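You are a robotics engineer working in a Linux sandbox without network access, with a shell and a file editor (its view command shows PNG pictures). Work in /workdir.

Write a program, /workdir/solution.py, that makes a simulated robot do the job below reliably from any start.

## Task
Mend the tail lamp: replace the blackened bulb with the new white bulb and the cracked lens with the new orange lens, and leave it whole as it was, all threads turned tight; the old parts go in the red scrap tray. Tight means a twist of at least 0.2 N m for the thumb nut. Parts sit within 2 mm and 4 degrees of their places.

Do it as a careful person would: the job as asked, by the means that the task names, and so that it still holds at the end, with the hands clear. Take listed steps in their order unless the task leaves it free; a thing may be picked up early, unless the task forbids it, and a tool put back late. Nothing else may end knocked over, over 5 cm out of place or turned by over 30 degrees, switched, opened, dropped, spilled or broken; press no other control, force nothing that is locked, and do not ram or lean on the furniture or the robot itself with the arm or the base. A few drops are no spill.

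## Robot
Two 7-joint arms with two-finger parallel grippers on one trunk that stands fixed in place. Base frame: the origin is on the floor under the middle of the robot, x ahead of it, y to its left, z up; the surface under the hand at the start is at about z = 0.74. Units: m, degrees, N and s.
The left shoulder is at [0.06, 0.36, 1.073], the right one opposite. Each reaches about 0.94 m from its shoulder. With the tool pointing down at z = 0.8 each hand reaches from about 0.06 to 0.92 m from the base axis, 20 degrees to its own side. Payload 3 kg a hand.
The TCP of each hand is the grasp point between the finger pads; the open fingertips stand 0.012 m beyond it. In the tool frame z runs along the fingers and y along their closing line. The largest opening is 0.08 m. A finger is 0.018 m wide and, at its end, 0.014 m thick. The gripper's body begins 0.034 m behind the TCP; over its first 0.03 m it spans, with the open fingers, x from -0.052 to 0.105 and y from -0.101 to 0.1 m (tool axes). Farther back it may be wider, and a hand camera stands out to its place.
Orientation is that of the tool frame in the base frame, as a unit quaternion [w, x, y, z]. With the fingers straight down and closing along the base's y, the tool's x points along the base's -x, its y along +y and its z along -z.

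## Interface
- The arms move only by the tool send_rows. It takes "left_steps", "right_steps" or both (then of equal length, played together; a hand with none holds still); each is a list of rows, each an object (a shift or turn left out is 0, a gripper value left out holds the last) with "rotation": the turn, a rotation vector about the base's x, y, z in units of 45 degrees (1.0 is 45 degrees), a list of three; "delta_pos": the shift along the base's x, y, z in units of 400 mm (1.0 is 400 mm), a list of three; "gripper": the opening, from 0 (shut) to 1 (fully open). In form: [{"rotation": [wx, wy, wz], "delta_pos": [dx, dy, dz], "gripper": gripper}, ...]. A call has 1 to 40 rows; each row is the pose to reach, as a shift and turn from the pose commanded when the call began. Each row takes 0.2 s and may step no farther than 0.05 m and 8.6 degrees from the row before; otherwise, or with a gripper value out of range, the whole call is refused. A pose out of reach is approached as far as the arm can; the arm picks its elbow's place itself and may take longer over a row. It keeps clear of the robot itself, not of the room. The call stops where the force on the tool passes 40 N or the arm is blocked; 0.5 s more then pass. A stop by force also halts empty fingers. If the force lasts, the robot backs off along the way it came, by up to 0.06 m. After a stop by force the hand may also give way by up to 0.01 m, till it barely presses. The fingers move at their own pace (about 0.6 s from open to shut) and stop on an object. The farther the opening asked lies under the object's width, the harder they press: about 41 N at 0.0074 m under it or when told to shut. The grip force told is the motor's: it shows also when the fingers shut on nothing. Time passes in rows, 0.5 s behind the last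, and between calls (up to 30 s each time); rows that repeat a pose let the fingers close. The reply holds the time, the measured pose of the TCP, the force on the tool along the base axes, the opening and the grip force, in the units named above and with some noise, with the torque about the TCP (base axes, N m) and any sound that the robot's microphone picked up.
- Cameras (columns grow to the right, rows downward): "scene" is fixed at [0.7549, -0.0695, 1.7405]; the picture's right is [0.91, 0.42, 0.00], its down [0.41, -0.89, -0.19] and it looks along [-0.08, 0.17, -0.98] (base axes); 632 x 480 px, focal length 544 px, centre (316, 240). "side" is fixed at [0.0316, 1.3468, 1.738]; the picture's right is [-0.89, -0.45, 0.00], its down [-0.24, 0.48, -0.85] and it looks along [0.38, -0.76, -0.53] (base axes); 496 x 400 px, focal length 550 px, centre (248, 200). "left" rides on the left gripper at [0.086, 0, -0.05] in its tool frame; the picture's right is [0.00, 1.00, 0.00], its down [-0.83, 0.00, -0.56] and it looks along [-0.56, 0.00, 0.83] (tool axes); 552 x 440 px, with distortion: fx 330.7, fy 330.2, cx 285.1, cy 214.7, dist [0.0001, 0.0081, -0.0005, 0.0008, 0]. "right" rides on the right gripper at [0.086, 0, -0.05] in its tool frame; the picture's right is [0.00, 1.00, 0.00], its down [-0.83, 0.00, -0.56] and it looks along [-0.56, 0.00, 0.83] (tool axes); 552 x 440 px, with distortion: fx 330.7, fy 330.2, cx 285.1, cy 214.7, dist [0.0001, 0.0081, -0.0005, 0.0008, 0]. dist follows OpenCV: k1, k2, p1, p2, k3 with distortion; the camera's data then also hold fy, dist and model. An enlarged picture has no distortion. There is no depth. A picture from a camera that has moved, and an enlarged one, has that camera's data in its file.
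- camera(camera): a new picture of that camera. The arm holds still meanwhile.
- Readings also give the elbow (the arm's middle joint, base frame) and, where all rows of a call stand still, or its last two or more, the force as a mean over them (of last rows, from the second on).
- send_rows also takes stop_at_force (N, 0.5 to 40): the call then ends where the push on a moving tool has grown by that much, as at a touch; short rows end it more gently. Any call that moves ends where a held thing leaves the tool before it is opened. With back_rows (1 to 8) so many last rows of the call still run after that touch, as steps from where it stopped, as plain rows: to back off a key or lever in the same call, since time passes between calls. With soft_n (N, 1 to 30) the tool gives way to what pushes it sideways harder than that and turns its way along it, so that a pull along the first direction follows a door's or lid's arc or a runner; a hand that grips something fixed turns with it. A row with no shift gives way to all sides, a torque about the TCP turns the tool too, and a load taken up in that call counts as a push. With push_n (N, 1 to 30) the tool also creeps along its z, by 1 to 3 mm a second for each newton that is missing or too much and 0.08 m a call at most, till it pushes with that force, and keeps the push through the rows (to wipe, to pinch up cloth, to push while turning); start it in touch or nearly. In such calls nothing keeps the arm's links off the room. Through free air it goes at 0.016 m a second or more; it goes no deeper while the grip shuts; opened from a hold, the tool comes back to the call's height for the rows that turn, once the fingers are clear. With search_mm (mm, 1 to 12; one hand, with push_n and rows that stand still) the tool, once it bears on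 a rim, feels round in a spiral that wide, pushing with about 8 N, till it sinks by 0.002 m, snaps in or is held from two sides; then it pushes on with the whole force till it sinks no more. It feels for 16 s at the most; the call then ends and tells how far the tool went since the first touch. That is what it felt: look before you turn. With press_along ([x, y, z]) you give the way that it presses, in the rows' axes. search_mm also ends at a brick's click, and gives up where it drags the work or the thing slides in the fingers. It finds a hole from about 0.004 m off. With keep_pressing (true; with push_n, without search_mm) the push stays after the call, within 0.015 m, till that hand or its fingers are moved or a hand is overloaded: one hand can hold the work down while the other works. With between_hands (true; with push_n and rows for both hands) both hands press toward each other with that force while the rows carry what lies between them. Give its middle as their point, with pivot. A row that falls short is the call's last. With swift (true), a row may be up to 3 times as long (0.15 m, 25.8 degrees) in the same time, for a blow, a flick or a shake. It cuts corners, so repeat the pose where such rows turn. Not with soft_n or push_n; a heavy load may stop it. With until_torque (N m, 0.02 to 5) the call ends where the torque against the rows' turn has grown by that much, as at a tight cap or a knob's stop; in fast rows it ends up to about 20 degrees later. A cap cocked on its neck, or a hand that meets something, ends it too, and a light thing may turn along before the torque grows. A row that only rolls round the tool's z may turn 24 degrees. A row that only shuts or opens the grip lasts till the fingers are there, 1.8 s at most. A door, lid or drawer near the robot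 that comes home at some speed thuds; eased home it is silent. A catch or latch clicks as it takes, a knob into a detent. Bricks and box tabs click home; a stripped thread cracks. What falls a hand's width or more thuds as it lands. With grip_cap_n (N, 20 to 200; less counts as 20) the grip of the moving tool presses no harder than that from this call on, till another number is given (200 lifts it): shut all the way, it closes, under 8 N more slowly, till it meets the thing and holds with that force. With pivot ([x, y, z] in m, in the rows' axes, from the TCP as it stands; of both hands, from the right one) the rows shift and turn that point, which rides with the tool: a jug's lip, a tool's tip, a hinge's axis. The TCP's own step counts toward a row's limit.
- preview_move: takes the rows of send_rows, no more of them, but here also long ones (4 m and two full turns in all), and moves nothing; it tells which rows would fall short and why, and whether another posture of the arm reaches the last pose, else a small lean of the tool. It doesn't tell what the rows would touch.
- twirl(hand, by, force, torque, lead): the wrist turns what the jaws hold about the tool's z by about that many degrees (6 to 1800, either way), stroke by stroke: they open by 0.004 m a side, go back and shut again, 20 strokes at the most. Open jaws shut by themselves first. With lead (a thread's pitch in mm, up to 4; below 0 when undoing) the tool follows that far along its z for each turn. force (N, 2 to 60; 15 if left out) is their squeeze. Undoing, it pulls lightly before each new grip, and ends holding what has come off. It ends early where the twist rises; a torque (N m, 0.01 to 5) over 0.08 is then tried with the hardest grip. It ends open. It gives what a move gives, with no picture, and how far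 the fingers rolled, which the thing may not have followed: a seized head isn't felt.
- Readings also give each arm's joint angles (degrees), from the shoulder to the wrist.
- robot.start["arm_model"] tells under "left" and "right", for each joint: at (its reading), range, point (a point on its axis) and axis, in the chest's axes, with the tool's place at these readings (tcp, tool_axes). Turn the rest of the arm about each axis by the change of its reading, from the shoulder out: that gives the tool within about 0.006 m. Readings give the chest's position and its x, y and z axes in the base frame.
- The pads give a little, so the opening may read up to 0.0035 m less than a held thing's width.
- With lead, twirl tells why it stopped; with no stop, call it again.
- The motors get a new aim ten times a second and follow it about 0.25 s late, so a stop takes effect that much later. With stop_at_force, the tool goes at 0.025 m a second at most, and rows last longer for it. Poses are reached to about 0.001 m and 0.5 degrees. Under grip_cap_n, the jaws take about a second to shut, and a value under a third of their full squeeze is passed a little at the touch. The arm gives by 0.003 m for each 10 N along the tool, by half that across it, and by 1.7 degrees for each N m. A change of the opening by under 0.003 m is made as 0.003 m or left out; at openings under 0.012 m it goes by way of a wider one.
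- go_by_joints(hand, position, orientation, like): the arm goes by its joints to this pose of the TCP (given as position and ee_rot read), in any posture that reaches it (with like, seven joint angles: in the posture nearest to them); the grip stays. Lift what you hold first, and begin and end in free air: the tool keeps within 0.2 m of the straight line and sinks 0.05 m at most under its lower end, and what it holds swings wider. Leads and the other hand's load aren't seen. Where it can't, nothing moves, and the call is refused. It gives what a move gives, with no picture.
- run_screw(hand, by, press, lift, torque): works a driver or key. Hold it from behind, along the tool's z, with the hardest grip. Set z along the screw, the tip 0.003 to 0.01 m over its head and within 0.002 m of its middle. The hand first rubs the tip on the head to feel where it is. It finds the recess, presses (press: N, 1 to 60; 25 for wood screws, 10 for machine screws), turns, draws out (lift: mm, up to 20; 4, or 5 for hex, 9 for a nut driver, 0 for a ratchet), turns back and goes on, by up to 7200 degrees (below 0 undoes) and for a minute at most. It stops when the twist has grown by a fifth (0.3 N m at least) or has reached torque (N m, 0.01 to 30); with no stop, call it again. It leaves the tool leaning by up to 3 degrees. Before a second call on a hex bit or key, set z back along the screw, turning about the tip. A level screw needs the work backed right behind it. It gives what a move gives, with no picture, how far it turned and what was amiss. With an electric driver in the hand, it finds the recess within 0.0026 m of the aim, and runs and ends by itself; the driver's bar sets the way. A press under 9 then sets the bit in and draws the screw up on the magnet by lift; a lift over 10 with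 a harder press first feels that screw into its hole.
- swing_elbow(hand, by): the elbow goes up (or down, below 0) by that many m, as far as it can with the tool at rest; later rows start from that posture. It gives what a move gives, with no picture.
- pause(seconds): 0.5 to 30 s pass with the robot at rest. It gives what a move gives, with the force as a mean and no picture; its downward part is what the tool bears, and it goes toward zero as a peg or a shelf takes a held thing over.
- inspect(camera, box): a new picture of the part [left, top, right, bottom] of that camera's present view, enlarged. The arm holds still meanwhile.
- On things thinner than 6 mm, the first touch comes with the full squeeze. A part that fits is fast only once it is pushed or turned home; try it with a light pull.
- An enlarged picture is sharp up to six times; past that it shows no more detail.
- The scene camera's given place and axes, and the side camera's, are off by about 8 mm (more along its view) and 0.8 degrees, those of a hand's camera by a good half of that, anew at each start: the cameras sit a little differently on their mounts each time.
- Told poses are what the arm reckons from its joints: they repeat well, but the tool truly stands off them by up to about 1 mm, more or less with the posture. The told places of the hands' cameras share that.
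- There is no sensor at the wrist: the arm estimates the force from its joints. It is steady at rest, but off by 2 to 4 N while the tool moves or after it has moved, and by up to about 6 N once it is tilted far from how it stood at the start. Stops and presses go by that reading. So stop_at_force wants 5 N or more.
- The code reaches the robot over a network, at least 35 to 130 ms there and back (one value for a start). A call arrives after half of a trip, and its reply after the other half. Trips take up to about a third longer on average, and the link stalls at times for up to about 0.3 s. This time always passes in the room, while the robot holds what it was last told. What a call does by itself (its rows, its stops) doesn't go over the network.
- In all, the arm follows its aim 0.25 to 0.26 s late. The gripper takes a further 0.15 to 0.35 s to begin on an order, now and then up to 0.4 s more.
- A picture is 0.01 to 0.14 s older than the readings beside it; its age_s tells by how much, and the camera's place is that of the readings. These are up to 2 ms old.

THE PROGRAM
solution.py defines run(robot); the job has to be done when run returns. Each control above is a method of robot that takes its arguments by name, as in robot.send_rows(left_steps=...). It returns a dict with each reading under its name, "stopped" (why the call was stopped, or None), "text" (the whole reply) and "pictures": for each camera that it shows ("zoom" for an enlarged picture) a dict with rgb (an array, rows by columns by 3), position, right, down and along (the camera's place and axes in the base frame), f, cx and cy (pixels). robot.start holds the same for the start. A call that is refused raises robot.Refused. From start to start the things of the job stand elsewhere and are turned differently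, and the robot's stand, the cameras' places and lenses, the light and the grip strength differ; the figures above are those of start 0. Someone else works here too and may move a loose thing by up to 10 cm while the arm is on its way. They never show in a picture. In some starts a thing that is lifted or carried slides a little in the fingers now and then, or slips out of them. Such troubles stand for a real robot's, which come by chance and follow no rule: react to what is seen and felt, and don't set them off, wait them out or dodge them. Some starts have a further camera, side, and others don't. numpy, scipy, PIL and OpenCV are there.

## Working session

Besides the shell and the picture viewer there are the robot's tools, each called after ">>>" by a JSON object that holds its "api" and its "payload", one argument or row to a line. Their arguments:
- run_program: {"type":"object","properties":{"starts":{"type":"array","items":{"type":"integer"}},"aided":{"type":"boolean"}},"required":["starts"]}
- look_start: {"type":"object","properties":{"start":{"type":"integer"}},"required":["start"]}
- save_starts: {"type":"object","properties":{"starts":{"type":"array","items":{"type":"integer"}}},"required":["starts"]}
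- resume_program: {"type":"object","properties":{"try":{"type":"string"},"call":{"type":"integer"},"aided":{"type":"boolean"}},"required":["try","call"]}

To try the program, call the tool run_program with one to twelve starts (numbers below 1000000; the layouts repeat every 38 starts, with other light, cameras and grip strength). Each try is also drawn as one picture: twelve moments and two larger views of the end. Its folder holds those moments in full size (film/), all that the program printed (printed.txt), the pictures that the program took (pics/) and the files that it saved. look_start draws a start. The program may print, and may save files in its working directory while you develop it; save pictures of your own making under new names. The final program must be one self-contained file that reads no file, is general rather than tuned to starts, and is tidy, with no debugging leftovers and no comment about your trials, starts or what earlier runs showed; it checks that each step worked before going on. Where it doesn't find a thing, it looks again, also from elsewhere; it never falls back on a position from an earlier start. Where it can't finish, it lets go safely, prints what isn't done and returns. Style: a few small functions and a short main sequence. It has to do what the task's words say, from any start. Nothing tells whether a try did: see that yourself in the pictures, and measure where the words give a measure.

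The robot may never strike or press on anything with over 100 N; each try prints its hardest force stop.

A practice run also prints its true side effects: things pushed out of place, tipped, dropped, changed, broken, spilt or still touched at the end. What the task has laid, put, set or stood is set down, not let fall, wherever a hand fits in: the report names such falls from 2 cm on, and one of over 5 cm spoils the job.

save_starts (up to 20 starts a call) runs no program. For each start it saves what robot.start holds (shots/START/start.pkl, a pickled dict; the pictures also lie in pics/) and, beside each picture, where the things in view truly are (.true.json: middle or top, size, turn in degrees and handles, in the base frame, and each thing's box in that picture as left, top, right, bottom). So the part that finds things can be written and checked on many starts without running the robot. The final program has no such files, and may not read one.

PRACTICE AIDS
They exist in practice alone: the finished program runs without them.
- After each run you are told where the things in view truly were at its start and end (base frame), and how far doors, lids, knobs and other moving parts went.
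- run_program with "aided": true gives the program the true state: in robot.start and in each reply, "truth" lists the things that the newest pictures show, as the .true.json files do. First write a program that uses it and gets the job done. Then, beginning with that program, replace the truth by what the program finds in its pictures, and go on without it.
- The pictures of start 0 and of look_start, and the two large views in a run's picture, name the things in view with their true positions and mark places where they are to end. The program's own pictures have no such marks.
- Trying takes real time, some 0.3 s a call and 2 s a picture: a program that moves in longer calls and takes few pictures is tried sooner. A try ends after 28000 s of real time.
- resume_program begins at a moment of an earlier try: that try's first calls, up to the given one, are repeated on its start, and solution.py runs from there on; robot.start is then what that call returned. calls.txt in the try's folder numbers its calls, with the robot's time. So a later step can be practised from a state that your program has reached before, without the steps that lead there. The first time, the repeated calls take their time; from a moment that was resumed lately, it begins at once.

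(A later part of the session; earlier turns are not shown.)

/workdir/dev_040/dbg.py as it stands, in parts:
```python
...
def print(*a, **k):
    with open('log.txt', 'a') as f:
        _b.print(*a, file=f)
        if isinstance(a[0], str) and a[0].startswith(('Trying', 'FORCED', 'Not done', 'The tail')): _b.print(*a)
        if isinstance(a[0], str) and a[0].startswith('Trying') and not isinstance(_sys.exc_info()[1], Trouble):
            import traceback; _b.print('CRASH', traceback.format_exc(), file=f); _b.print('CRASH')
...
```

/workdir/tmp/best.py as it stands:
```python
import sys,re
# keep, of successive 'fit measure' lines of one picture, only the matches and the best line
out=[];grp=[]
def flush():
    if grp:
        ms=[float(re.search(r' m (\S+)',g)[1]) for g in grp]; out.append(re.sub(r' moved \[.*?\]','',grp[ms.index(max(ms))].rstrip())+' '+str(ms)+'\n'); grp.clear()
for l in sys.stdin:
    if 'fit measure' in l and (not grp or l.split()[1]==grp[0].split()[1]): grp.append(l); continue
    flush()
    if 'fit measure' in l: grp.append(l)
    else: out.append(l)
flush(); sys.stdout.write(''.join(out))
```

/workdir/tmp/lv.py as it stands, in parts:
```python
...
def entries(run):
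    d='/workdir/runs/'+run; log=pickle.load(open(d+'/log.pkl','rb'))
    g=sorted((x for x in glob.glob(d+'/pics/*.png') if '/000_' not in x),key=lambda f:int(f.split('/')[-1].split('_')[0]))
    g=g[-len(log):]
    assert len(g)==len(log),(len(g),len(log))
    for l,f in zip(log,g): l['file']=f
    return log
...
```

>>> {"api": "run_program", "payload": {
  "starts": [2284,2287,2306,2312,2313,2314,2317,2281,2288,2309,2310,2316],
  "aided": true
}}

```text
start 2284: the program ran to its end; ended at 934 s after 434 calls; force stops 0; side effects: none; picture: runs/047_start2284/film.png
truly, at the start (base frame, m): tail lamp body middle [0.531, 0.089, 0.766], turned -81.0 degrees; orange lens middle [0.677, 0.112, 0.76], turned -179.0 degrees; red lens middle [0.531, 0.089, 0.782], turned -81.0 degrees; white lens middle [0.54, 0.027, 0.782], turned -81.0 degrees; chrome bezel middle [0.531, 0.089, 0.773], turned -81.0 degrees; white bulb middle [0.705, 0.293, 0.751], turned 113.0 degrees; thumb nut middle [0.515, 0.193, 0.786], turned -81.0 degrees; thumb nut middle [0.547, -0.016, 0.786], turned -81.0 degrees; cracked lens middle [0.521, 0.15, 0.782], turned -81.0 degrees; red scrap tray inside top [0.67, -0.155, 0.744], turned -90.0 degrees; red scrap tray middle [0.67, -0.155, 0.755], turned -90.0 degrees; drilled block middle [0.69, 0.435, 0.749], turned -90.0 degrees
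truly, at the end (base frame, m): tail lamp body middle [0.534, 0.091, 0.766], turned -82.0 degrees; orange lens middle [0.525, 0.152, 0.782], turned -130.0 degrees; red lens middle [0.533, 0.09, 0.782], turned -82.0 degrees; white lens middle [0.543, 0.029, 0.782], turned -82.0 degrees; chrome bezel middle [0.533, 0.091, 0.773], turned -82.0 degrees; white bulb middle [0.525, 0.152, 0.768], turned -150.0 degrees; thumb nut middle [0.519, 0.196, 0.786], turned -156.0 degrees; thumb nut middle [0.549, -0.014, 0.786], turned -27.0 degrees; blackened bulb middle [0.677, -0.111, 0.766], turned -91.0 degrees; cracked lens middle [0.668, -0.171, 0.764], turned 0.0 degrees; red scrap tray inside top [0.67, -0.155, 0.744], turned -90.0 degrees; drilled block middle [0.69, 0.435, 0.749], turned -90.0 degrees
The tail lamp is mended.

start 2287: the program ran to its end; ended at 992 s after 473 calls; force stops 0; side effects: none; picture: runs/047_start2287/film.png
truly, at the start (base frame, m): tail lamp body middle [0.541, 0.177, 0.766], turned -153.0 degrees; orange lens middle [0.456, 0.345, 0.76], turned -86.0 degrees; red lens middle [0.541, 0.177, 0.782], turned -153.0 degrees; white lens middle [0.486, 0.149, 0.782], turned -153.0 degrees; chrome bezel middle [0.541, 0.177, 0.773], turned -153.0 degrees; white bulb middle [0.495, 0.448, 0.751], turned -111.0 degrees; thumb nut middle [0.635, 0.226, 0.786], turned -153.0 degrees; thumb nut middle [0.446, 0.128, 0.786], turned -153.0 degrees; cracked lens middle [0.596, 0.206, 0.782], turned -153.0 degrees; red scrap tray inside top [0.62, -0.155, 0.744], turned -90.0 degrees; red scrap tray middle [0.62, -0.155, 0.755], turned -90.0 degrees; drilled block middle [0.64, 0.435, 0.749], turned -90.0 degrees;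 tail lamp leaflet middle [0.872, 0.197, 0.873], turned -104.0 degrees
truly, at the end (base frame, m): tail lamp body middle [0.541, 0.176, 0.766], turned -152.0 degrees; orange lens middle [0.596, 0.206, 0.782], turned -141.0 degrees; red lens middle [0.542, 0.177, 0.782], turned -145.0 degrees; white lens middle [0.487, 0.147, 0.782], turned -147.0 degrees; chrome bezel middle [0.541, 0.177, 0.773], turned -152.0 degrees; white bulb middle [0.596, 0.205, 0.768], turned -68.0 degrees; thumb nut middle [0.635, 0.226, 0.786], turned 85.0 degrees; thumb nut middle [0.448, 0.127, 0.786], turned -142.0 degrees; blackened bulb middle [0.63, -0.11, 0.766], turned -91.0 degrees; cracked lens middle [0.62, -0.168, 0.764], turned 0.0 degrees; red scrap tray inside top [0.62, -0.155, 0.744], turned -90.0 degrees; drilled block middle [0.64, 0.435, 0.749], turned -90.0 degrees
The tail lamp is mended.

start 2306: the program ran to its end; ended at 1070 s after 505 calls; force stops 0; side effects: none; picture: runs/047_start2306/film.png
truly, at the start (base frame, m): tail lamp body middle [0.675, -0.071, 0.766], turned -109.0 degrees; orange lens middle [0.6, 0.294, 0.76], turned -90.0 degrees; red lens middle [0.675, -0.071, 0.782], turned -109.0 degrees; white lens middle [0.655, -0.13, 0.782], turned -109.0 degrees; chrome bezel middle [0.675, -0.071, 0.773], turned -109.0 degrees; white bulb middle [0.499, 0.053, 0.751], turned 67.0 degrees; thumb nut middle [0.71, 0.029, 0.786], turned -109.0 degrees; thumb nut middle [0.64, -0.172, 0.786], turned -109.0 degrees; cracked lens middle [0.695, -0.013, 0.782], turned -109.0 degrees; red scrap tray inside top [0.67, -0.305, 0.744], turned -90.0 degrees; red scrap tray middle [0.67, -0.305, 0.755], turned -90.0 degrees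; drilled block middle [0.69, 0.285, 0.749], turned -90.0 degrees; tail lamp leaflet middle [0.965, -0.025, 0.873], turned -99.0 degrees
truly, at the end (base frame, m): tail lamp body middle [0.676, -0.07, 0.766], turned -109.0 degrees; orange lens middle [0.696, -0.012, 0.782], turned -85.0 degrees; red lens middle [0.676, -0.07, 0.782], turned -110.0 degrees; white lens middle [0.656, -0.128, 0.782], turned -109.0 degrees; chrome bezel middle [0.676, -0.069, 0.773], turned -109.0 degrees; white bulb middle [0.696, -0.012, 0.768], turned -65.0 degrees; thumb nut middle [0.71, 0.03, 0.786], turned -159.0 degrees; thumb nut middle [0.641, -0.17, 0.786], turned 109.0 degrees; blackened bulb middle [0.687, -0.35, 0.766], turned -89.0 degrees; cracked lens middle [0.669, -0.289, 0.764], turned 0.0 degrees; red scrap tray inside top [0.67, -0.305, 0.744], turned -90.0 degrees; red scrap tray middle [0.67, -0.305, 0.755], turned -90.0 degrees; drilled block middle [0.69, 0.285, 0.749], turned -90.0 degrees
Trying to undo a thumb nut: the thumb nut slipped out of the fingers
The tail lamp is mended.

start 2312: the program ran to its end; ended at 525 s after 234 calls; force stops 0; side effects: none; picture: runs/047_start2312/film.png
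truly, at the start (base frame, m): tail lamp body middle [0.605, 0.054, 0.766], turned -77.0 degrees; orange lens middle [0.54, 0.247, 0.76], turned 13.0 degrees; red lens middle [0.605, 0.054, 0.782], turned -77.0 degrees; white lens middle [0.619, -0.006, 0.782], turned -77.0 degrees; chrome bezel middle [0.605, 0.054, 0.773], turned -77.0 degrees; white bulb middle [0.78, 0.258, 0.751], turned 3.0 degrees; thumb nut middle [0.581, 0.157, 0.786], turned -77.0 degrees; thumb nut middle [0.629, -0.049, 0.786], turned -77.0 degrees; cracked lens middle [0.591, 0.114, 0.782], turned -77.0 degrees; red scrap tray inside top [0.67, -0.205, 0.744], turned -90.0 degrees; red scrap tray middle [0.67, -0.205, 0.755], turned -90.0 degrees; drilled block middle [0.69, 0.385, 0.749], turned -90.0 degrees
truly, at the end (base frame, m): tail lamp body middle [0.606, 0.054, 0.766], turned -77.0 degrees; orange lens middle [0.54, 0.247, 0.76], turned 13.0 degrees; red lens middle [0.606, 0.054, 0.782], turned -77.0 degrees; white lens middle [0.62, -0.006, 0.782], turned -77.0 degrees; chrome bezel middle [0.634, 0.262, 0.745], turned -70.0 degrees; white bulb middle [0.78, 0.258, 0.751], turned 3.0 degrees; thumb nut middle [0.625, 0.26, 0.747], turned -103.0 degrees; thumb nut middle [0.51, -0.095, 0.747], turned 12.0 degrees; cracked lens middle [0.592, 0.115, 0.782], turned -77.0 degrees; red scrap tray inside top [0.67, -0.205, 0.744], turned -90.0 degrees; drilled block middle [0.69, 0.385, 0.749], turned -90.0 degrees
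Trying to take off the bezel: the bezel slipped out of the fingers
Trying to take off the bezel: the bezel has fallen and isn't to be seen
Trying to take off the bezel: the bezel has fallen and isn't to be seen
Trying to take off the bezel: the bezel has fallen and isn't to be seen
Trying to take off the bezel: the bezel has fallen and isn't to be seen
Trying to take off the bezel: the bezel has fallen and isn't to be seen
Trying to take off the bezel: the bezel has fallen and isn't to be seen
Not done: take off the bezel; scrap the cracked lens; loosen the blackened bulb; scrap the blackened bulb; fit the new bulb; fit the new lens; put the bezel back; screw a thumb nut tight; screw a thumb nut tight; put the lamp back

start 2313: the program ran to its end; ended at 1031 s after 458 calls; force stops 0; side effects: none; picture: runs/047_start2313/film.png
truly, at the start (base frame, m): tail lamp body middle [0.738, 0.133, 0.766], turned -105.0 degrees; orange lens middle [0.605, 0.497, 0.76], turned 123.0 degrees; red lens middle [0.738, 0.133, 0.782], turned -105.0 degrees; white lens middle [0.722, 0.073, 0.782], turned -105.0 degrees; chrome bezel middle [0.738, 0.133, 0.773], turned -105.0 degrees; white bulb middle [0.605, 0.336, 0.751], turned -138.0 degrees; thumb nut middle [0.766, 0.235, 0.786], turned -105.0 degrees; thumb nut middle [0.711, 0.03, 0.786], turned -105.0 degrees; cracked lens middle [0.755, 0.192, 0.782], turned -105.0 degrees; red scrap tray inside top [0.72, -0.105, 0.744], turned -90.0 degrees; red scrap tray middle [0.72, -0.105, 0.755], turned -90.0 degrees; drilled block middle [0.74, 0.485, 0.749], turned -90.0 degrees
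truly, at the end (base frame, m): tail lamp body middle [0.736, 0.133, 0.766], turned -105.0 degrees; orange lens middle [0.753, 0.193, 0.782], turned 124.0 degrees; red lens middle [0.736, 0.133, 0.782], turned -103.0 degrees; white lens middle [0.72, 0.074, 0.782], turned -107.0 degrees; chrome bezel middle [0.736, 0.134, 0.773], turned -105.0 degrees; white bulb middle [0.753, 0.193, 0.768], turned -150.0 degrees; thumb nut middle [0.765, 0.235, 0.786], turned 145.0 degrees; thumb nut middle [0.708, 0.031, 0.786], turned -112.0 degrees; blackened bulb middle [0.703, -0.06, 0.766], turned -92.0 degrees; cracked lens middle [0.723, -0.12, 0.764], turned 0.0 degrees; red scrap tray inside top [0.72, -0.105, 0.744], turned -90.0 degrees
The tail lamp is mended.

start 2314: the program ran to its end; ended at 1071 s after 521 calls; force stops 0; side effects: none; picture: runs/047_start2314/film.png
truly, at the start (base frame, m): tail lamp body middle [0.573, 0.174, 0.766], turned -23.0 degrees; orange lens middle [0.477, 0.408, 0.76], turned 125.0 degrees; red lens middle [0.574, 0.174, 0.782], turned -23.0 degrees; white lens middle [0.63, 0.15, 0.782], turned -23.0 degrees; chrome bezel middle [0.574, 0.174, 0.773], turned -23.0 degrees; white bulb middle [0.536, 0.348, 0.751], turned -135.0 degrees; thumb nut middle [0.476, 0.216, 0.786], turned -23.0 degrees; thumb nut middle [0.671, 0.132, 0.786], turned -23.0 degrees; cracked lens middle [0.517, 0.198, 0.782], turned -23.0 degrees; red scrap tray inside top [0.62, -0.155, 0.744], turned -90.0 degrees; drilled block middle [0.596, 0.414, 0.749], turned -91.0 degrees; red scrap tray middle [0.62, -0.155, 0.755], turned -90.0 degrees
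truly, at the end (base frame, m): tail lamp body middle [0.574, 0.175, 0.766], turned -24.0 degrees; orange lens middle [0.518, 0.2, 0.782], turned 166.0 degrees; red lens middle [0.574, 0.174, 0.782], turned -24.0 degrees; white lens middle [0.631, 0.149, 0.782], turned -25.0 degrees; chrome bezel middle [0.573, 0.174, 0.773], turned -24.0 degrees; white bulb middle [0.517, 0.2, 0.768], turned -18.0 degrees; thumb nut middle [0.477, 0.218, 0.786], turned -145.0 degrees; thumb nut middle [0.671, 0.131, 0.786], turned -78.0 degrees; blackened bulb middle [0.637, -0.11, 0.766], turned -91.0 degrees; cracked lens middle [0.62, -0.17, 0.764], turned 5.0 degrees; red scrap tray inside top [0.62, -0.155, 0.744], turned -90.0 degrees; drilled block middle [0.596, 0.414, 0.749], turned -91.0 degrees
Trying to take off the bezel: the bezel slipped out of the fingers
Trying to fit the new bulb: the hand met something on its way to the new bulb
The tail lamp is mended.

start 2317: the program ran to its end; ended at 996 s after 461 calls; force stops 0; side effects: none; picture: runs/047_start2317/film.png
truly, at the start (base frame, m): tail lamp body middle [0.67, 0.042, 0.766], turned -76.0 degrees; orange lens middle [0.651, 0.3, 0.76], turned 168.0 degrees; red lens middle [0.67, 0.042, 0.782], turned -76.0 degrees; white lens middle [0.685, -0.018, 0.782], turned -76.0 degrees; chrome bezel middle [0.67, 0.042, 0.773], turned -76.0 degrees; white bulb middle [0.713, 0.419, 0.751], turned 71.0 degrees; thumb nut middle [0.643, 0.145, 0.786], turned -76.0 degrees; thumb nut middle [0.696, -0.06, 0.786], turned -76.0 degrees; cracked lens middle [0.654, 0.102, 0.782], turned -76.0 degrees; red scrap tray inside top [0.854, 0.092, 0.744], turned -164.0 degrees; drilled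 block middle [0.84, 0.335, 0.749], turned -90.0 degrees
truly, at the end (base frame, m): tail lamp body middle [0.67, 0.048, 0.766], turned -76.0 degrees; orange lens middle [0.654, 0.108, 0.782], turned 167.0 degrees; red lens middle [0.67, 0.047, 0.782], turned -76.0 degrees; white lens middle [0.685, -0.013, 0.782], turned -76.0 degrees; chrome bezel middle [0.669, 0.047, 0.773], turned -76.0 degrees; white bulb middle [0.655, 0.108, 0.768], turned -150.0 degrees; thumb nut middle [0.644, 0.15, 0.786], turned 162.0 degrees; thumb nut middle [0.696, -0.055, 0.786], turned 41.0 degrees; blackened bulb middle [0.88, 0.13, 0.755], turned 39.0 degrees; cracked lens middle [0.827, 0.089, 0.764], turned -20.0 degrees; red scrap tray inside top [0.855, 0.095, 0.744], turned -163.0 degrees
The tail lamp is mended.

start 2281: the program ran to its end; ended at 1069 s after 492 calls; force stops 0; side effects: none; picture: runs/047_start2281/film.png
truly, at the start (base frame, m): tail lamp body middle [0.643, 0.118, 0.766], turned -106.0 degrees; orange lens middle [0.529, 0.319, 0.76], turned 11.0 degrees; red lens middle [0.643, 0.118, 0.782], turned -106.0 degrees; white lens middle [0.626, 0.058, 0.782], turned -106.0 degrees; chrome bezel middle [0.643, 0.118, 0.773], turned -106.0 degrees; white bulb middle [0.632, 0.356, 0.751], turned -73.0 degrees; thumb nut middle [0.672, 0.22, 0.786], turned -106.0 degrees; thumb nut middle [0.614, 0.016, 0.786], turned -106.0 degrees; cracked lens middle [0.66, 0.177, 0.782], turned -106.0 degrees; red scrap tray inside top [0.67, -0.155, 0.744], turned -90.0 degrees; red scrap tray middle [0.67, -0.155, 0.755], turned -90.0 degrees; drilled block middle [0.69, 0.435, 0.749], turned -90.0 degrees
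truly, at the end (base frame, m): tail lamp body middle [0.642, 0.115, 0.766], turned -106.0 degrees; orange lens middle [0.659, 0.175, 0.782], turned 18.0 degrees; red lens middle [0.642, 0.116, 0.782], turned -104.0 degrees; white lens middle [0.625, 0.056, 0.782], turned -107.0 degrees; chrome bezel middle [0.641, 0.115, 0.773], turned -106.0 degrees; white bulb middle [0.66, 0.175, 0.768], turned -122.0 degrees; thumb nut middle [0.672, 0.217, 0.786], turned 154.0 degrees; thumb nut middle [0.612, 0.014, 0.786], turned -163.0 degrees; blackened bulb middle [0.677, -0.118, 0.766], turned -91.0 degrees; cracked lens middle [0.669, -0.169, 0.764], turned 0.0 degrees; red scrap tray inside top [0.67, -0.155, 0.744], turned -90.0 degrees; drilled block middle [0.69, 0.435, 0.749], turned -90.0 degrees
The tail lamp is mended.

start 2288: the program ran to its end; ended at 1009 s after 469 calls; force stops 0; side effects: none; picture: runs/047_start2288/film.png
truly, at the start (base frame, m): tail lamp body middle [0.655, 0.04, 0.766], turned -16.0 degrees; orange lens middle [0.618, 0.246, 0.76], turned 64.0 degrees; red lens middle [0.655, 0.04, 0.782], turned -16.0 degrees; white lens middle [0.715, 0.023, 0.782], turned -16.0 degrees; chrome bezel middle [0.655, 0.04, 0.773], turned -16.0 degrees; white bulb middle [0.544, 0.348, 0.751], turned 145.0 degrees; thumb nut middle [0.554, 0.07, 0.786], turned -16.0 degrees; thumb nut middle [0.757, 0.01, 0.786], turned -16.0 degrees; cracked lens middle [0.596, 0.057, 0.782], turned -16.0 degrees; red scrap tray inside top [0.72, -0.205, 0.744], turned -90.0 degrees; red scrap tray middle [0.72, -0.205, 0.755], turned -90.0 degrees; drilled block middle [0.74, 0.385, 0.749], turned -90.0 degrees; tail lamp leaflet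 middle [0.914, -0.042, 0.873], turned -92.0 degrees
truly, at the end (base frame, m): tail lamp body middle [0.655, 0.04, 0.766], turned -17.0 degrees; orange lens middle [0.596, 0.058, 0.782], turned 121.0 degrees; red lens middle [0.655, 0.04, 0.782], turned -18.0 degrees; white lens middle [0.715, 0.022, 0.782], turned -20.0 degrees; chrome bezel middle [0.654, 0.039, 0.773], turned -17.0 degrees; white bulb middle [0.596, 0.058, 0.768], turned -153.0 degrees; thumb nut middle [0.554, 0.071, 0.786], turned -159.0 degrees; thumb nut middle [0.757, 0.009, 0.786], turned -67.0 degrees; blackened bulb middle [0.711, -0.161, 0.766], turned -70.0 degrees; cracked lens middle [0.719, -0.22, 0.764], turned -170.0 degrees; red scrap tray inside top [0.72, -0.205, 0.744], turned -90.0 degrees; drilled block middle [0.74, 0.385, 0.749], turned -90.0 degrees
The tail lamp is mended.

start 2309: the program ran to its end; ended at 959 s after 458 calls; force stops 0; side effects: none; picture: runs/047_start2309/film.png
truly, at the start (base frame, m): tail lamp body middle [0.616, 0.218, 0.766], turned -104.0 degrees; orange lens middle [0.81, 0.238, 0.76], turned 105.0 degrees; red lens middle [0.616, 0.218, 0.782], turned -104.0 degrees; white lens middle [0.601, 0.158, 0.782], turned -104.0 degrees; chrome bezel middle [0.616, 0.218, 0.773], turned -104.0 degrees; white bulb middle [0.739, 0.326, 0.751], turned 158.0 degrees; thumb nut middle [0.641, 0.321, 0.786], turned -104.0 degrees; thumb nut middle [0.591, 0.115, 0.786], turned -104.0 degrees; cracked lens middle [0.63, 0.278, 0.782], turned -104.0 degrees; red scrap tray inside top [0.72, -0.105, 0.744], turned -90.0 degrees
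truly, at the end (base frame, m): tail lamp body middle [0.613, 0.215, 0.766], turned -103.0 degrees; orange lens middle [0.627, 0.276, 0.782], turned 88.0 degrees; red lens middle [0.613, 0.215, 0.782], turned -102.0 degrees; white lens middle [0.599, 0.155, 0.782], turned -104.0 degrees; chrome bezel middle [0.613, 0.215, 0.773], turned -104.0 degrees; white bulb middle [0.628, 0.276, 0.768], turned -164.0 degrees; thumb nut middle [0.638, 0.318, 0.786], turned -51.0 degrees; thumb nut middle [0.588, 0.112, 0.786], turned 96.0 degrees; blackened bulb middle [0.727, -0.06, 0.766], turned -91.0 degrees; cracked lens middle [0.72, -0.12, 0.764], turned 0.0 degrees; red scrap tray inside top [0.72, -0.105, 0.744], turned -90.0 degrees
The tail lamp is mended.

start 2310: the program ran to its end; ended at 1200 s after 635 calls; force stops 0; side effects: none; picture: runs/047_start2310/film.png
truly, at the start (base frame, m): tail lamp body middle [0.775, 0.119, 0.766], turned -55.0 degrees; orange lens middle [0.616, 0.217, 0.76], turned 158.0 degrees; red lens middle [0.775, 0.12, 0.782], turned -55.0 degrees; white lens middle [0.811, 0.068, 0.782], turned -55.0 degrees; chrome bezel middle [0.775, 0.12, 0.773], turned -55.0 degrees; white bulb middle [0.697, 0.323, 0.751], turned 52.0 degrees; thumb nut middle [0.715, 0.207, 0.786], turned -55.0 degrees; thumb nut middle [0.836, 0.032, 0.786], turned -55.0 degrees; cracked lens middle [0.74, 0.171, 0.782], turned -55.0 degrees; red scrap tray inside top [0.77, -0.155, 0.744], turned -90.0 degrees; red scrap tray middle [0.77, -0.155, 0.755], turned -90.0 degrees; drilled block middle [0.79, 0.435, 0.749], turned -90.0 degrees
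truly, at the end (base frame, m): tail lamp body middle [0.773, 0.119, 0.766], turned -56.0 degrees; orange lens middle [0.737, 0.17, 0.782], turned 158.0 degrees; red lens middle [0.772, 0.119, 0.782], turned -56.0 degrees; white lens middle [0.808, 0.068, 0.782], turned -56.0 degrees; chrome bezel middle [0.772, 0.118, 0.773], turned -56.0 degrees; white bulb middle [0.738, 0.17, 0.768], turned 12.0 degrees; thumb nut middle [0.713, 0.207, 0.786], turned 112.0 degrees; thumb nut middle [0.833, 0.032, 0.786], turned 30.0 degrees; blackened bulb middle [0.752, -0.11, 0.766], turned -90.0 degrees; cracked lens middle [0.77, -0.171, 0.764], turned 1.0 degrees; red scrap tray inside top [0.77, -0.155, 0.744], turned -90.0 degrees
Trying to fit the new bulb: a move was refused: row 1 steps farther than a row can; nothing moved
Trying to fit the new bulb: the new bulb doesn't find its socket
Trying to screw a thumb nut tight: the fingers didn't close on the thumb nut
The tail lamp is mended.

start 2316: the program ran to its end; ended at 1054 s after 502 calls; force stops 0; side effects: none; picture: runs/047_start2316/film.png
truly, at the start (base frame, m): tail lamp body middle [0.547, 0.298, 0.766], turned -94.0 degrees; orange lens middle [0.667, 0.06, 0.76], turned -29.0 degrees; red lens middle [0.547, 0.298, 0.782], turned -94.0 degrees; white lens middle [0.543, 0.236, 0.782], turned -94.0 degrees; chrome bezel middle [0.547, 0.298, 0.773], turned -94.0 degrees; white bulb middle [0.636, 0.215, 0.751], turned 141.0 degrees; thumb nut middle [0.555, 0.404, 0.786], turned -94.0 degrees; thumb nut middle [0.539, 0.192, 0.786], turned -94.0 degrees; cracked lens middle [0.552, 0.36, 0.782], turned -94.0 degrees; red scrap tray inside top [0.629, -0.122, 0.744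], turned -75.0 degrees; red scrap tray middle [0.629, -0.122, 0.755], turned -75.0 degrees
truly, at the end (base frame, m): tail lamp body middle [0.547, 0.296, 0.766], turned -94.0 degrees; orange lens middle [0.551, 0.358, 0.782], turned 37.0 degrees; red lens middle [0.547, 0.296, 0.782], turned -95.0 degrees; white lens middle [0.542, 0.234, 0.782], turned -94.0 degrees; chrome bezel middle [0.546, 0.296, 0.773], turned -94.0 degrees; white bulb middle [0.551, 0.358, 0.768], turned -74.0 degrees; thumb nut middle [0.554, 0.402, 0.786], turned 146.0 degrees; thumb nut middle [0.539, 0.19, 0.786], turned -157.0 degrees; blackened bulb middle [0.625, -0.162, 0.766], turned -75.0 degrees; cracked lens middle [0.619, -0.104, 0.764], turned -155.0 degrees; red scrap tray inside top [0.629, -0.122, 0.744], turned -75.0 degrees
Trying to bring the lamp within reach: the lamp didn't slide all the way
The tail lamp is mended.
```

```bash
cd /workdir; awk '/===== .*take_off_bezel/,/Trying.*fallen/' runs/047_start2312/log.txt | python3 tmp/best.py | cut -c1-220 | head -50; ls runs/047_start2312/pics | tail -70 | tr '\n' ' '; cat tmp/lv.py
```

```text
=====  320.9 #95 take_off_bezel []
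 323.9 #97    fit track lamp [0.6054 0.0535 0.74  ] [282.9   0.    0. ] m 0.82 moved [ 0.2 -0.4  0. ] ('ERR', [-0.6, -0.5], 0.766, -77.0, 0) 
 323.9    plan reach_for [0.6054 0.0535 0.7818] 282.9 0.0
 325.4 #99    fit track lamp [0.6056 0.0535 0.74  ] [282.8   0.    0. ] m 0.80 moved [0.1 0.  0. ] ('ERR', [-0.4, -0.5], 0.766, -77.0, 0) 
 330.4 #103 l go<lower<reach_for [0.6054 0.0524 0.7844] [-77.7   0.2] F [0.0, 0.4, 3.3] Tz 0.1 w 0.0739 j3 28  
 332.8 #105 l grip<clasp<take [0.6058 0.0542 0.782 ] [-77.1  -0.2] F [-0.8, -0.7, 2.5] Tz -0.06 w 0.0568 j3 28  
 334.7 #106 l shift<pick<take_off_bezel [0.6057 0.0539 0.8014] [-77.1  -0.2] F [1.0, 0.4, -3.1] Tz -0.09 w 0.0568 j3 29  
 335.5 #107 l shift<pick<take_off_bezel [0.6061 0.0545 0.8261] [-77.1  -0.1] F [1.5, 0.6, -0.8] Tz -0.01 w 0.0568 j3 31  
 335.5    plan set_down [0.5848 0.4157 0.754 ] 282.8 0.0
 338.2 #108 l travel<set_down<park [0.5931 0.2764 0.8209] [-77.2  -0.1] F [1.9, 0.5, 1.0] Tz 0.01 w 0.0033 j3 30 stopped in row 10 (left hand): the held thing left the tool; the comma 
Trying to take off the bezel: the bezel slipped out of the fingers
 338.9 #109 r grip<let_go<free_hands [ 0.4002 -0.4199  1.0403] [-0.1  0.2] F [-0.1, -0.3, -0.2] Tz 0.11 w 0.0799 j3 -5  
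 340.1 #110 l grip<let_go<free_hands [0.5933 0.276  0.8209] [-77.2   0. ] F [1.9, 0.7, 1.1] Tz -0.05 w 0.0158 j3 31  
 341.1 #111 l shift<back_off<free_hands [0.5923 0.2765 0.8655] [-77.2   0. ] F [1.4, 0.8, 0.1] Tz 0.02 w 0.0158 j3 35  
 343.7 #113    fit measure bezel [0.612  0.3195 0.74  ] [46.6  0.   0. ] m 0.30 ('ERR', [-22.0, 57.5], 0.745, -70.0, 0) [0.27, 0.3]
 346.9 #115    fit measure bezel [0.5944 0.26   0.74  ] [73.4  0.   0. ] m 0.30 ('ERR', [-39.6, -2.0], 0.745, -70.0, 0) [0.3, 0.26]
 358.1 #124 by joints left [-28.2, -36.2, 17.7, 156.2, 12.1, 59.5, -20.3] -> [-4.8, -35.1, -5.2, 156.9, -3.4, 57.9, -7.4] None
 365.8 #128    fit measure bezel [0.6541 0.2044 0.74  ] [65.9  0.   0. ] m 0.34 ('ERR', [20.1, -57.6], 0.745, -70.0, 0) [0.3, 0.27, 0.32, 0.34, 0.25]
Trying to take off the bezel: the bezel has fallen and isn't to be seen
163_left.json 163_left.png 165_left.json 165_left.png 168_left.json 168_left.png 170_left.json 170_left.png 172_left.json 172_left.png 176_right.json 176_right.png 178_right.json 178_right.png 185_left.json 185_left.png 187_left.json 187_left.png 189_left.json 189_left.png 191_left.json 191_left.png 193_left.json 193_left.png 197_right.json 197_right.png 200_right.json 200_right.png 206_left.json 206_left.png 208_left.json 208_left.png 210_left.json 210_left.png 212_left.json 212_left.png 214_left.json 214_left.png 220_right.json 220_right.png 222_right.json 222_right.png 228_left.json 228_left.png 230_left.json 230_left.png 232_left.json 232_left.png 235_left.json 235_left.png 237_left.json 237_left.png 241_right.json 241_right.png 243_right.json 243_right.png 249_left.json 249_left.png 252_left.json 252_left.png 254_left.json 254_left.png 256_left.json 256_left.png 258_left.json 258_left.png 262_right.json 262_right.png 264_right.json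 264_right.png import sys,pickle,glob,json,types
sys.path.insert(0,'/workdir/tmp')
from off import mod,sheet
from ds import pic
import numpy as np,cv2
from scipy.spatial.transform import Rotation as Rot
np.set_printoptions(precision=4,suppress=True,linewidth=200)
def M(): return mod('p1.py','p2.py','p3.py','p4.py','p5.py')
class R:
    start={'left_position':[0.5,0.3,0.95],'left_ee_rot':[0,0,1,0],'right_position':[0.4,-0.42,1.04],'right_ee_rot':[0,0,1,0],'left_gripper_width':0.04,'right_gripper_width':0.08}
def entries(run):
    d='/workdir/runs/'+run; log=pickle.load(open(d+'/log.pkl','rb'))
    g=sorted((x for x in glob.glob(d+'/pics/*.png') if '/000_' not in x),key=lambda f:int(f.split('/')[-1].split('_')[0]))
    g=g[-len(log):]
    assert len(g)==len(log),(len(g),len(log))
    for l,f in zip(log,g): l['file']=f
    return log
def bench(m,l,**k):
    b=m.Bench(R); h=b.left if l['hand']=='left' else b.right; n=h.name
    h.readings.update({n+'_position':l['pos'],n+'_ee_rot':np.roll(l['quat'],1),n+'_gripper_width':l['w']})
    h.mount,h.gain=l['mount'],l['gain']; b.lamp=l['lamp']
    for p,(place,pose,lying) in zip(b.parts,l['places']): p.place,p.pose,p.shape=place,pose,p.shapes[int(lying)]
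    if l['load']: h.load,h.hang,h.load_turn=b.parts[l['load'][0]],l['load'][1],Rot.from_quat(l['load'][2])
    P=pic(l['file']); v=m.View(h,P,**k); v.rgb=P['rgb']
    return b,h,v
def draw(m,v,solids,pose,im=None,col=(0,255,0),k=2):
    if im is None: im=cv2.resize(v.rgb,None,fx=k,fy=k,interpolation=cv2.INTER_CUBIC)
    pts,_=m.outline(v,solids,pose,v.hand.mount)
    for p in v.pixels(m.placed(pts,pose)): cv2.circle(im,tuple(np.int32(np.rint((p+0.5)*k-0.5))),1,col,-1)
    return im
def true(l,name):
    return [t for t in l['truth'] or [] if t['name']==name and 'centre' in t]
```

```bash
cd /workdir; grep -B16 -A22 "refused" runs/047_start2310/log.txt | cut -c1-250; echo; grep -B12 -A3 "find its socket" runs/047_start2310/log.txt | cut -c1-200; echo;  grep -B12 -A8 "didn't close" runs/047_start2310/log.txt | cut -c1-200
```

```text
 521.2 #227 l grip<clasp<take [0.6991 0.3154 0.7595] [-70.9   0.2] F [-0.5, -2.7, 0.2] Tz -0.14 w 0.0237 j3 4  
 522.1 #228 l shift<pick<fetch [0.6986 0.3149 0.7846] [-70.9   0.2] F [-0.2, -2.6, -0.6] Tz -0.24 w 0.0237 j3 4  
 522.1    plan set_down [0.7801 0.2657 0.7591] -100.9 0
 526.2 #230 l go<set_down<park [0.7803 0.2662 0.767 ] [-101.     0.2] F [1.9, -2.2, 0.4] Tz -0.12 w 0.0237 j3 10  
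 528.1 #231 l shift<touch_down<feel_for [0.7808 0.2658 0.7594] [-101.     0.2] F [0.9, -2.3, 0.8] Tz -0.19 w 0.0237 j3 10 stopped in row 7 (left hand): the force on the tool changed by as much 
 529.2 #232 l grip<let_go<set_down [0.7809 0.2658 0.7593] [-101.     0.2] F [1.0, -2.2, 0.8] Tz -0.19 w 0.0397 j3 10  
 530.2 #233 l shift<back_off<set_down [0.7802 0.2661 0.8037] [-101.     0.2] F [0.6, -2.4, -0.2] Tz -0.3 w 0.0397 j3 10  
 530.2    plan reach_for [0.7807 0.2651 0.759 ] 79.1 25.0
 536.4 #236    fit measure new bulb [0.7796 0.2486 0.771 ] [0. 0. 0.] m 0.26 moved [ 2. -3.  0.] ('ERR', [-2.4, -25.4], 0.751, 21.0, 80) 
 536.4 #236    fit measure new bulb [0.78   0.2635 0.753 ] [78.1  0.   0. ] m 0.92 moved [-0.7 -4.6  0. ] ('ERR', [-2.0, -10.5], 0.751, 21.0, 80) 
 541.9 #240 l go<lower<reach_for [0.7807 0.2632 0.7609] [78.3 25.1] F [-1.9, -2.4, 1.9] Tz -0.16 w 0.0427 j3 -34  
 544.7 #242 l grip<clasp<take [0.7794 0.264  0.7595] [78.3 24.6] F [-1.8, -1.8, 1.9] Tz -0.18 w 0.0238 j3 -34  
 545.6 #243 l shift<pick<fetch [0.7797 0.2634 0.7845] [78.3 24.6] F [0.2, -1.6, -1.3] Tz -0.13 w 0.0238 j3 -34  
 545.6    plan set_down [0.7783 0.2588 0.7718] -105 -55.0
 549.8 #244 l travel<set_down<park [0.7774 0.2611 0.8204] [-33.8 -23.8] F [-0.9, -1.6, -0.9] Tz -0.24 w 0.0238 j3 -5  ['left hand out of reach, approached as far as the arm can: row 18 (row 18: the arm is stretched; short by 0.002 m and 4.0 degrees)'
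 552.3 #245 l go<set_down<park [0.7769 0.2611 0.8192] [-69.  -38.8] F [-2.1, -1.6, -1.9] Tz -0.37 w 0.0238 j3 -18  
Trying to fit the new bulb: a move was refused: row 1 steps farther than a row can; nothing moved
 553.1 #247 r grip<let_go<free_hands [ 0.3999 -0.4198  1.0401] [ 0.1 -0. ] F [-1.0, 1.6, 0.3] Tz 0.18 w 0.08 j3 -5  
 554.1 #248 l shift<back_off<free_hands [0.778  0.2489 0.8612] [-68.9 -38.6] F [-0.4, -2.0, 0.8] Tz -0.26 w 0.0238 j3 -16  
 554.1    plan set_down [0.7783 0.2438 0.7718] -105 -55.0
 558.9 #250 l go<set_down<park [0.7782 0.243  0.7798] [-104.8  -54.9] F [-2.1, -3.1, 1.2] Tz -0.18 w 0.0238 j3 -22  
 560.5 #251 l shift<touch_down<feel_for [0.778  0.2434 0.7738] [-104.8  -54.9] F [-1.9, 0.2, 1.8] Tz -0.21 w 0.0238 j3 -22 stopped in row 6 (left hand): the force on the tool changed by as much 
 561.5 #252 l grip<let_go<set_down [0.7779 0.2434 0.7738] [-104.8  -54.9] F [-1.7, 0.1, 1.5] Tz -0.2 w 0.0398 j3 -22  
 562.4 #253 l shift<back_off<set_down [0.7742 0.2294 0.8101] [-105.   -54.9] F [-0.8, -1.6, -0.2] Tz -0.2 w 0.0398 j3 -21  
 565.1 #255    fit track lamp [0.6545 0.0724 0.74  ] [-425.9    0.     0. ] m 0.92 moved [ 0.5 -0.5  0. ] ('ERR', [-0.5, -1.6], 0.766, -66.0, 0) 
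 565.1    plan reach_for [0.7797 0.2496 0.777 ] -425.9 0
 567.6 #257    fit measure new bulb [0.779  0.2496 0.771 ] [0. 0. 0.] m 0.88 moved [-0.7  1.9  0. ] ('ERR', [-0.0, 0.6], 0.762, -119.0, 0) 
 567.6 #257    fit measure new bulb [0.7852 0.2339 0.753 ] [108.7   0.    0. ] m 0.37 moved [-0.5 -0.7  0. ] ('ERR', [6.2, -15.1], 0.762, -119.0, 0) 
 570.9 #259 l go<lower<reach_for [0.779  0.2493 0.7787] [-65.5   0.1] F [-2.0, -0.2, 2.5] Tz -0.17 w 0.0419 j3 -5  
 573.4 #261 l grip<clasp<take [0.7789 0.2501 0.7773] [-66.    0.1] F [1.1, -1.7, 1.5] Tz -0.2 w 0.024 j3 -5  
 574.2 #262 l shift<pick<fetch [0.7781 0.2503 0.8019] [-66.   -0.1] F [-0.9, -1.1, -0.2] Tz -0.13 w 0.024 j3 -5  
 576.3    held new bulb true offset [-0.9 -0.1 15.8] hang [-0.5 -0.   6.3] yaw -119.0 -66 tilt 0
 576.3 #264    fit check_hold new bulb [0.6292 0.1311 0.8504] [-65.9   0.6   2.1] m 0.69 moved [-0.7  1.7  4.9] ('ERR', [-0.8, 2.1], 0.836, -119.0, 0) 
 576.3 #264    fit track lamp [0.6543 0.0732 0.74  ] [-425.7    0.     0. ] m 0.87 moved [-0.2  0.7  0. ] ('ERR', [-0.7, -0.8], 0.766, -66.0, 0) 
 582.3 #269 l go<offer<fit_bulb [0.631  0.1284 0.7997] [-65.6   0.1] F [-1.3, -0.5, 2.5] Tz -0.15 w 0.024 j3 -4  
 585.6 #273 l shift<touch_down<offer [0.6312 0.1282 0.7992] [-65.6   0. ] F [-0.2, -1.4, 0.6] Tz -0.2 w 0.024 j3 -4 stopped in row 3 (left hand): the force on the tool changed by as much 
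 589.7 #278 l shift<touch_down<fit_bulb [0.6306 0.129  0.7991] [-65.6  -0.3] F [-0.7, -2.7, 0.5] Tz -0.1 w 0.024 j3 -4 stopped in row 3 (left hand): the force on the tool changed by as much 
 594.3 #283 l shift<touch_down<fit_bulb [0.631  0.1267 0.7913] [-66.    0.2] F [-0.5, 0.2, 1.1] Tz -0.13 w 0.0238 j3 -4 stopped in row 5 (left hand): the force on the tool changed by as much 
 598.6 #288 l shift<touch_down<fit_bulb [0.6313 0.1279 0.7974] [-65.5   0.4] F [-1.1, -2.0, 0.1] Tz -0.09 w 0.0238 j3 -3 stopped in row 3 (left hand): the force on the tool changed by as much 

 576.3 #264    fit track lamp [0.6543 0.0732 0.74  ] [-425.7    0.     0. ] m 0.87 moved [-0.2  0.7  0. ] ('ERR', [-0.7, -0.8], 0.766, -66.0, 0) 
 582.3 #269 l go<offer<fit_bulb [0.631  0.1284 0.7997] [-65.6   0.1] F [-1.3, -0.5, 2.5] Tz -0.15 w 0.024 j3 -4  
 585.6 #273 l shift<touch_down<offer [0.6312 0.1282 0.7992] [-65.6   0. ] F [-0.2, -1.4, 0.6] Tz -0.2 w 0.024 j3 -4 stopped in row 3 (left hand): the force on the tool changed by as much 
 589.7 #278 l shift<touch_down<fit_bulb [0.6306 0.129  0.7991] [-65.6  -0.3] F [-0.7, -2.7, 0.5] Tz -0.1 w 0.024 j3 -4 stopped in row 3 (left hand): the force on the tool changed by as much 
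 594.3 #283 l shift<touch_down<fit_bulb [0.631  0.1267 0.7913] [-66.    0.2] F [-0.5, 0.2, 1.1] Tz -0.13 w 0.0238 j3 -4 stopped in row 5 (left hand): the force on the tool changed by as much 
 598.6 #288 l shift<touch_down<fit_bulb [0.6313 0.1279 0.7974] [-65.5   0.4] F [-1.1, -2.0, 0.1] Tz -0.09 w 0.0238 j3 -3 stopped in row 3 (left hand): the force on the tool changed by as much 
 602.8 #293 l shift<touch_down<fit_bulb [0.6285 0.128  0.7975] [-66.   -0.1] F [-2.0, -2.8, 0.6] Tz -0.27 w 0.0238 j3 -4 stopped in row 3 (left hand): the force on the tool changed by as much 
 607.7 #298 l shift<touch_down<fit_bulb [0.6312 0.126  0.7919] [-66.    0.1] F [-1.1, -0.2, 1.5] Tz -0.15 w 0.0238 j3 -3 stopped in row 6 (left hand): the force on the tool changed by as much 
 610.4 #301 l shift<touch_down<fit_bulb [0.631  0.1296 0.7978] [-65.5  -0.3] F [-0.4, -0.2, -0.3] Tz -0.22 w 0.0238 j3 -4 stopped in row 4 (left hand): the force on the tool changed by as much 
 614.6 #306 l shift<touch_down<fit_bulb [0.6294 0.1269 0.7972] [-65.5  -0.2] F [1.8, 0.4, 0.3] Tz -0.22 w 0.0238 j3 -4 stopped in row 3 (left hand): the force on the tool changed by as much 
 617.9 #310 l shift<touch_down<fit_bulb [0.6331 0.1282 0.7989] [-65.9  -0.1] F [-1.7, -1.1, 1.6] Tz -0.21 w 0.0238 j3 -4 stopped in row 2 (left hand): the force on the tool changed by as much 
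 622.2 #315 l shift<touch_down<fit_bulb [0.6293 0.13   0.7978] [-65.7   0.2] F [-0.3, -1.6, 1.4] Tz -0.23 w 0.0238 j3 -3 stopped in row 4 (left hand): the force on the tool changed by as much 
Trying to fit the new bulb: the new bulb doesn't find its socket
 623.0 #316 r grip<let_go<free_hands [ 0.3999 -0.4199  1.0401] [ 0.1 -0. ] F [-2.3, 0.2, 0.3] Tz 0.07 w 0.08 j3 -5  
 623.9 #317 l shift<back_off<free_hands [0.6288 0.1305 0.8419] [-65.7  -0. ] F [-0.8, -3.3, 0.4] Tz -0.15 w 0.0238 j3 -3  
 623.9    plan set_down [0.7517 0.1584 0.7724] -425.7 0

 961.9 #514 l grip<feel_seated<screw_on [0.6098 0.1696 0.8379] [-65.3  -0.1] F [0.6, -2.9, -0.4] Tz -0.26 w 0.0 j3 0  
 967.6 #519 l shift<touch_down<feel_for [0.6103 0.1684 0.8057] [-65.7  -0.4] F [0.5, -3.3, 0.7] Tz -0.15 w 0.0 j3 0 stopped in row 11 (left hand): the force on the tool changed by as muc 
 968.6 #520 l shift<feel_seated<screw_on [0.6098 0.1687 0.8348] [-65.7  -0.4] F [-1.1, -2.6, 0.7] Tz -0.11 w 0.0 j3 0  
=====  968.6 #520 screw_on ['thumb nut']
 969.9 #522    fit track lamp [0.6534 0.0718 0.74  ] [-425.5    0.     0. ] m 0.76 moved [-0.8 -0.3  0. ] ('ERR', [-0.6, -1.2], 0.766, -65.0, 0) 
 969.9    plan reach_for [0.7059 0.2506 0.7545] -475.5 0
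 972.0 #524    fit measure thumb nut [0.7053 0.2514 0.74  ] [0. 0. 0.] m 0.82 moved [1.4 2.8 0. ] ('ERR', [-4.7, -13.6], 0.747, 132.0, 0) 
 972.0 #524    fit measure thumb nut [0.7058 0.2526 0.743 ] [243.2   0.    0. ] m 0.59 moved [1.4 3.6 0. ] ('ERR', [-4.2, -12.4], 0.747, 132.0, 0) 
 972.0 #524    fit measure thumb nut [0.7044 0.2498 0.743 ] [245.   0.   0.] m 0.33 moved [-0.   0.7  0. ] ('ERR', [-5.6, -15.2], 0.747, 132.0, 0) 
 972.0 #524    fit measure thumb nut [0.7039 0.2487 0.743 ] [0. 0. 0.] m 0.46 moved [-1.  -1.9  0. ] ('ERR', [-6.1, -16.3], 0.747, 132.0, 0) 
 976.6 #527 l go<lower<reach_for [0.7058 0.2514 0.7566] [-115.3    0.3] F [-1.2, -3.4, 1.9] Tz -0.09 w 0.0418 j3 6  
 979.3 #529 l grip<clasp<take [0.705  0.2512 0.7541] [-115.8    0.1] F [0.4, -1.8, 0.7] Tz -0.13 w 0.0006 j3 6  
Trying to screw a thumb nut tight: the fingers didn't close on the thumb nut
 980.1 #530 r grip<let_go<free_hands [ 0.3999 -0.4199  1.0401] [ 0.1 -0. ] F [0.1, -0.8, 0.4] Tz -0.03 w 0.08 j3 -5  
 981.2 #531 l grip<let_go<free_hands [0.705  0.2512 0.7541] [-115.8    0.1] F [0.4, -1.8, 0.7] Tz -0.12 w 0.0166 j3 6  
 982.3 #532 l shift<back_off<free_hands [0.7051 0.2515 0.7986] [-115.8    0. ] F [-0.1, -0.4, 1.0] Tz -0.09 w 0.0166 j3 5  
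 986.2 #534    fit measure thumb nut [0.7326 0.3377 0.74  ] [0. 0. 0.] m 0.92 moved [-2.7 -0.7  0. ] ('ERR', [-0.4, -0.3], 0.747, 135.0, 0) 
 986.2 #534    fit measure thumb nut [0.7355 0.3393 0.743 ] [31.4  0.   0. ] m 0.66 moved [2.2 2.2 0. ] ('ERR', [2.5, 1.3], 0.747, 135.0, 0) 
 986.2 #534    fit measure thumb nut [0.7311 0.3375 0.743 ] [81.2  0.   0. ] m 0.55 moved [-2.2 -1.9  0. ] ('ERR', [-1.9, -0.5], 0.747, 135.0, 0) 
 986.2 #534    fit measure thumb nut [0.7359 0.3389 0.743 ] [0. 0. 0.] m 0.65 moved [2.6 2.5 0. ] ('ERR', [2.9, 0.9], 0.747, 135.0, 0) 
 988.9 #536    fit track lamp [0.6534 0.071  0.74  ] [-425.5    0.     0. ] m 0.76 moved [ 0.  -0.9  0. ] ('ERR', [-0.6, -2.0], 0.766, -65.0, 0) 
```

```bash
cd /workdir; python3 - <<'EOF'
from PIL import Image
ims=[Image.open('runs/047_start2312/pics/%s.png'%n) for n in ('113_left','115_left')]
W=Image.new('RGB',(1104,440)); [W.paste(i,(552*k,0)) for k,i in enumerate(ims)]; W.save('tmp/v.png')
EOF
```

```text
Traceback (most recent call last):
  File "<stdin>", line 2, in <module>
FileNotFoundError: [Errno 2] No such file or directory: 'runs/047_start2312/pics/113_left.png'
```

View /workdir/tmp/v.png

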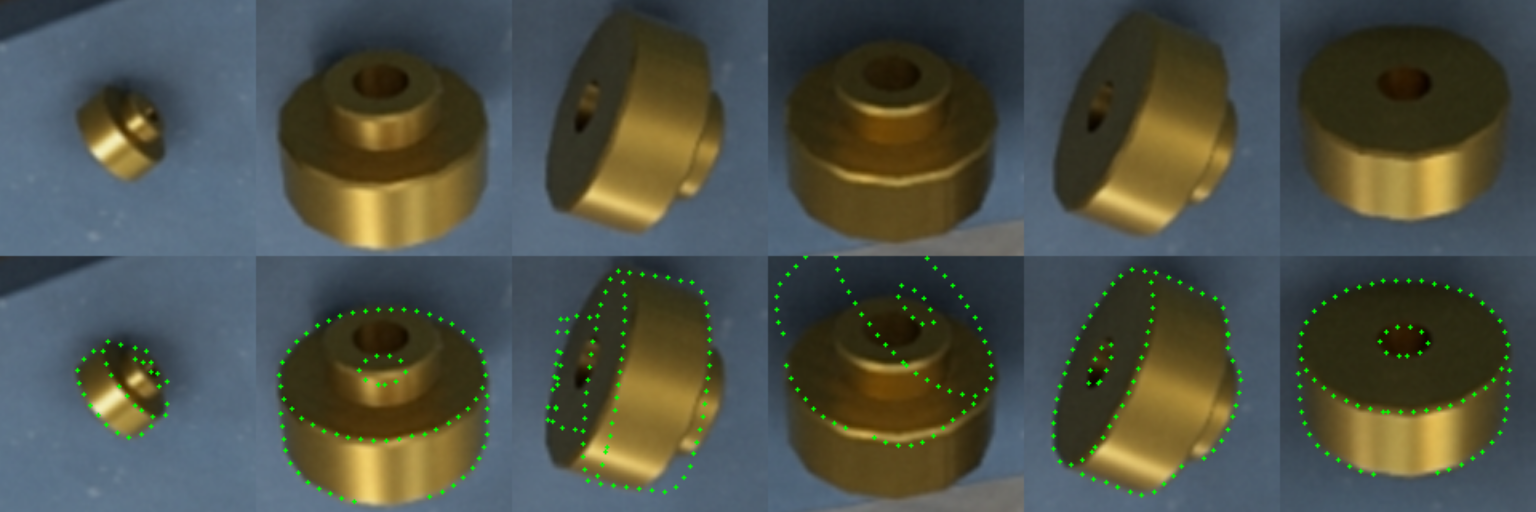

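```bash
cd /workdir; python3 - <<'EOF'
import sys; sys.path.insert(0,'tmp')
from lv import *
from PIL import Image
L=[l for l in entries('047_start2312') if l['n']>=111][:2]
print([l['file'] for l in L])
ims=[Image.open(l['file']) for l in L]
W=Image.new('RGB',(1104,440)); [W.paste(i,(552*k,0)) for k,i in enumerate(ims)]; W.save('tmp/v2.png')
EOF
```

```text
['/workdir/runs/047_start2312/pics/141_left.png', '/workdir/runs/047_start2312/pics/143_left.png']
```

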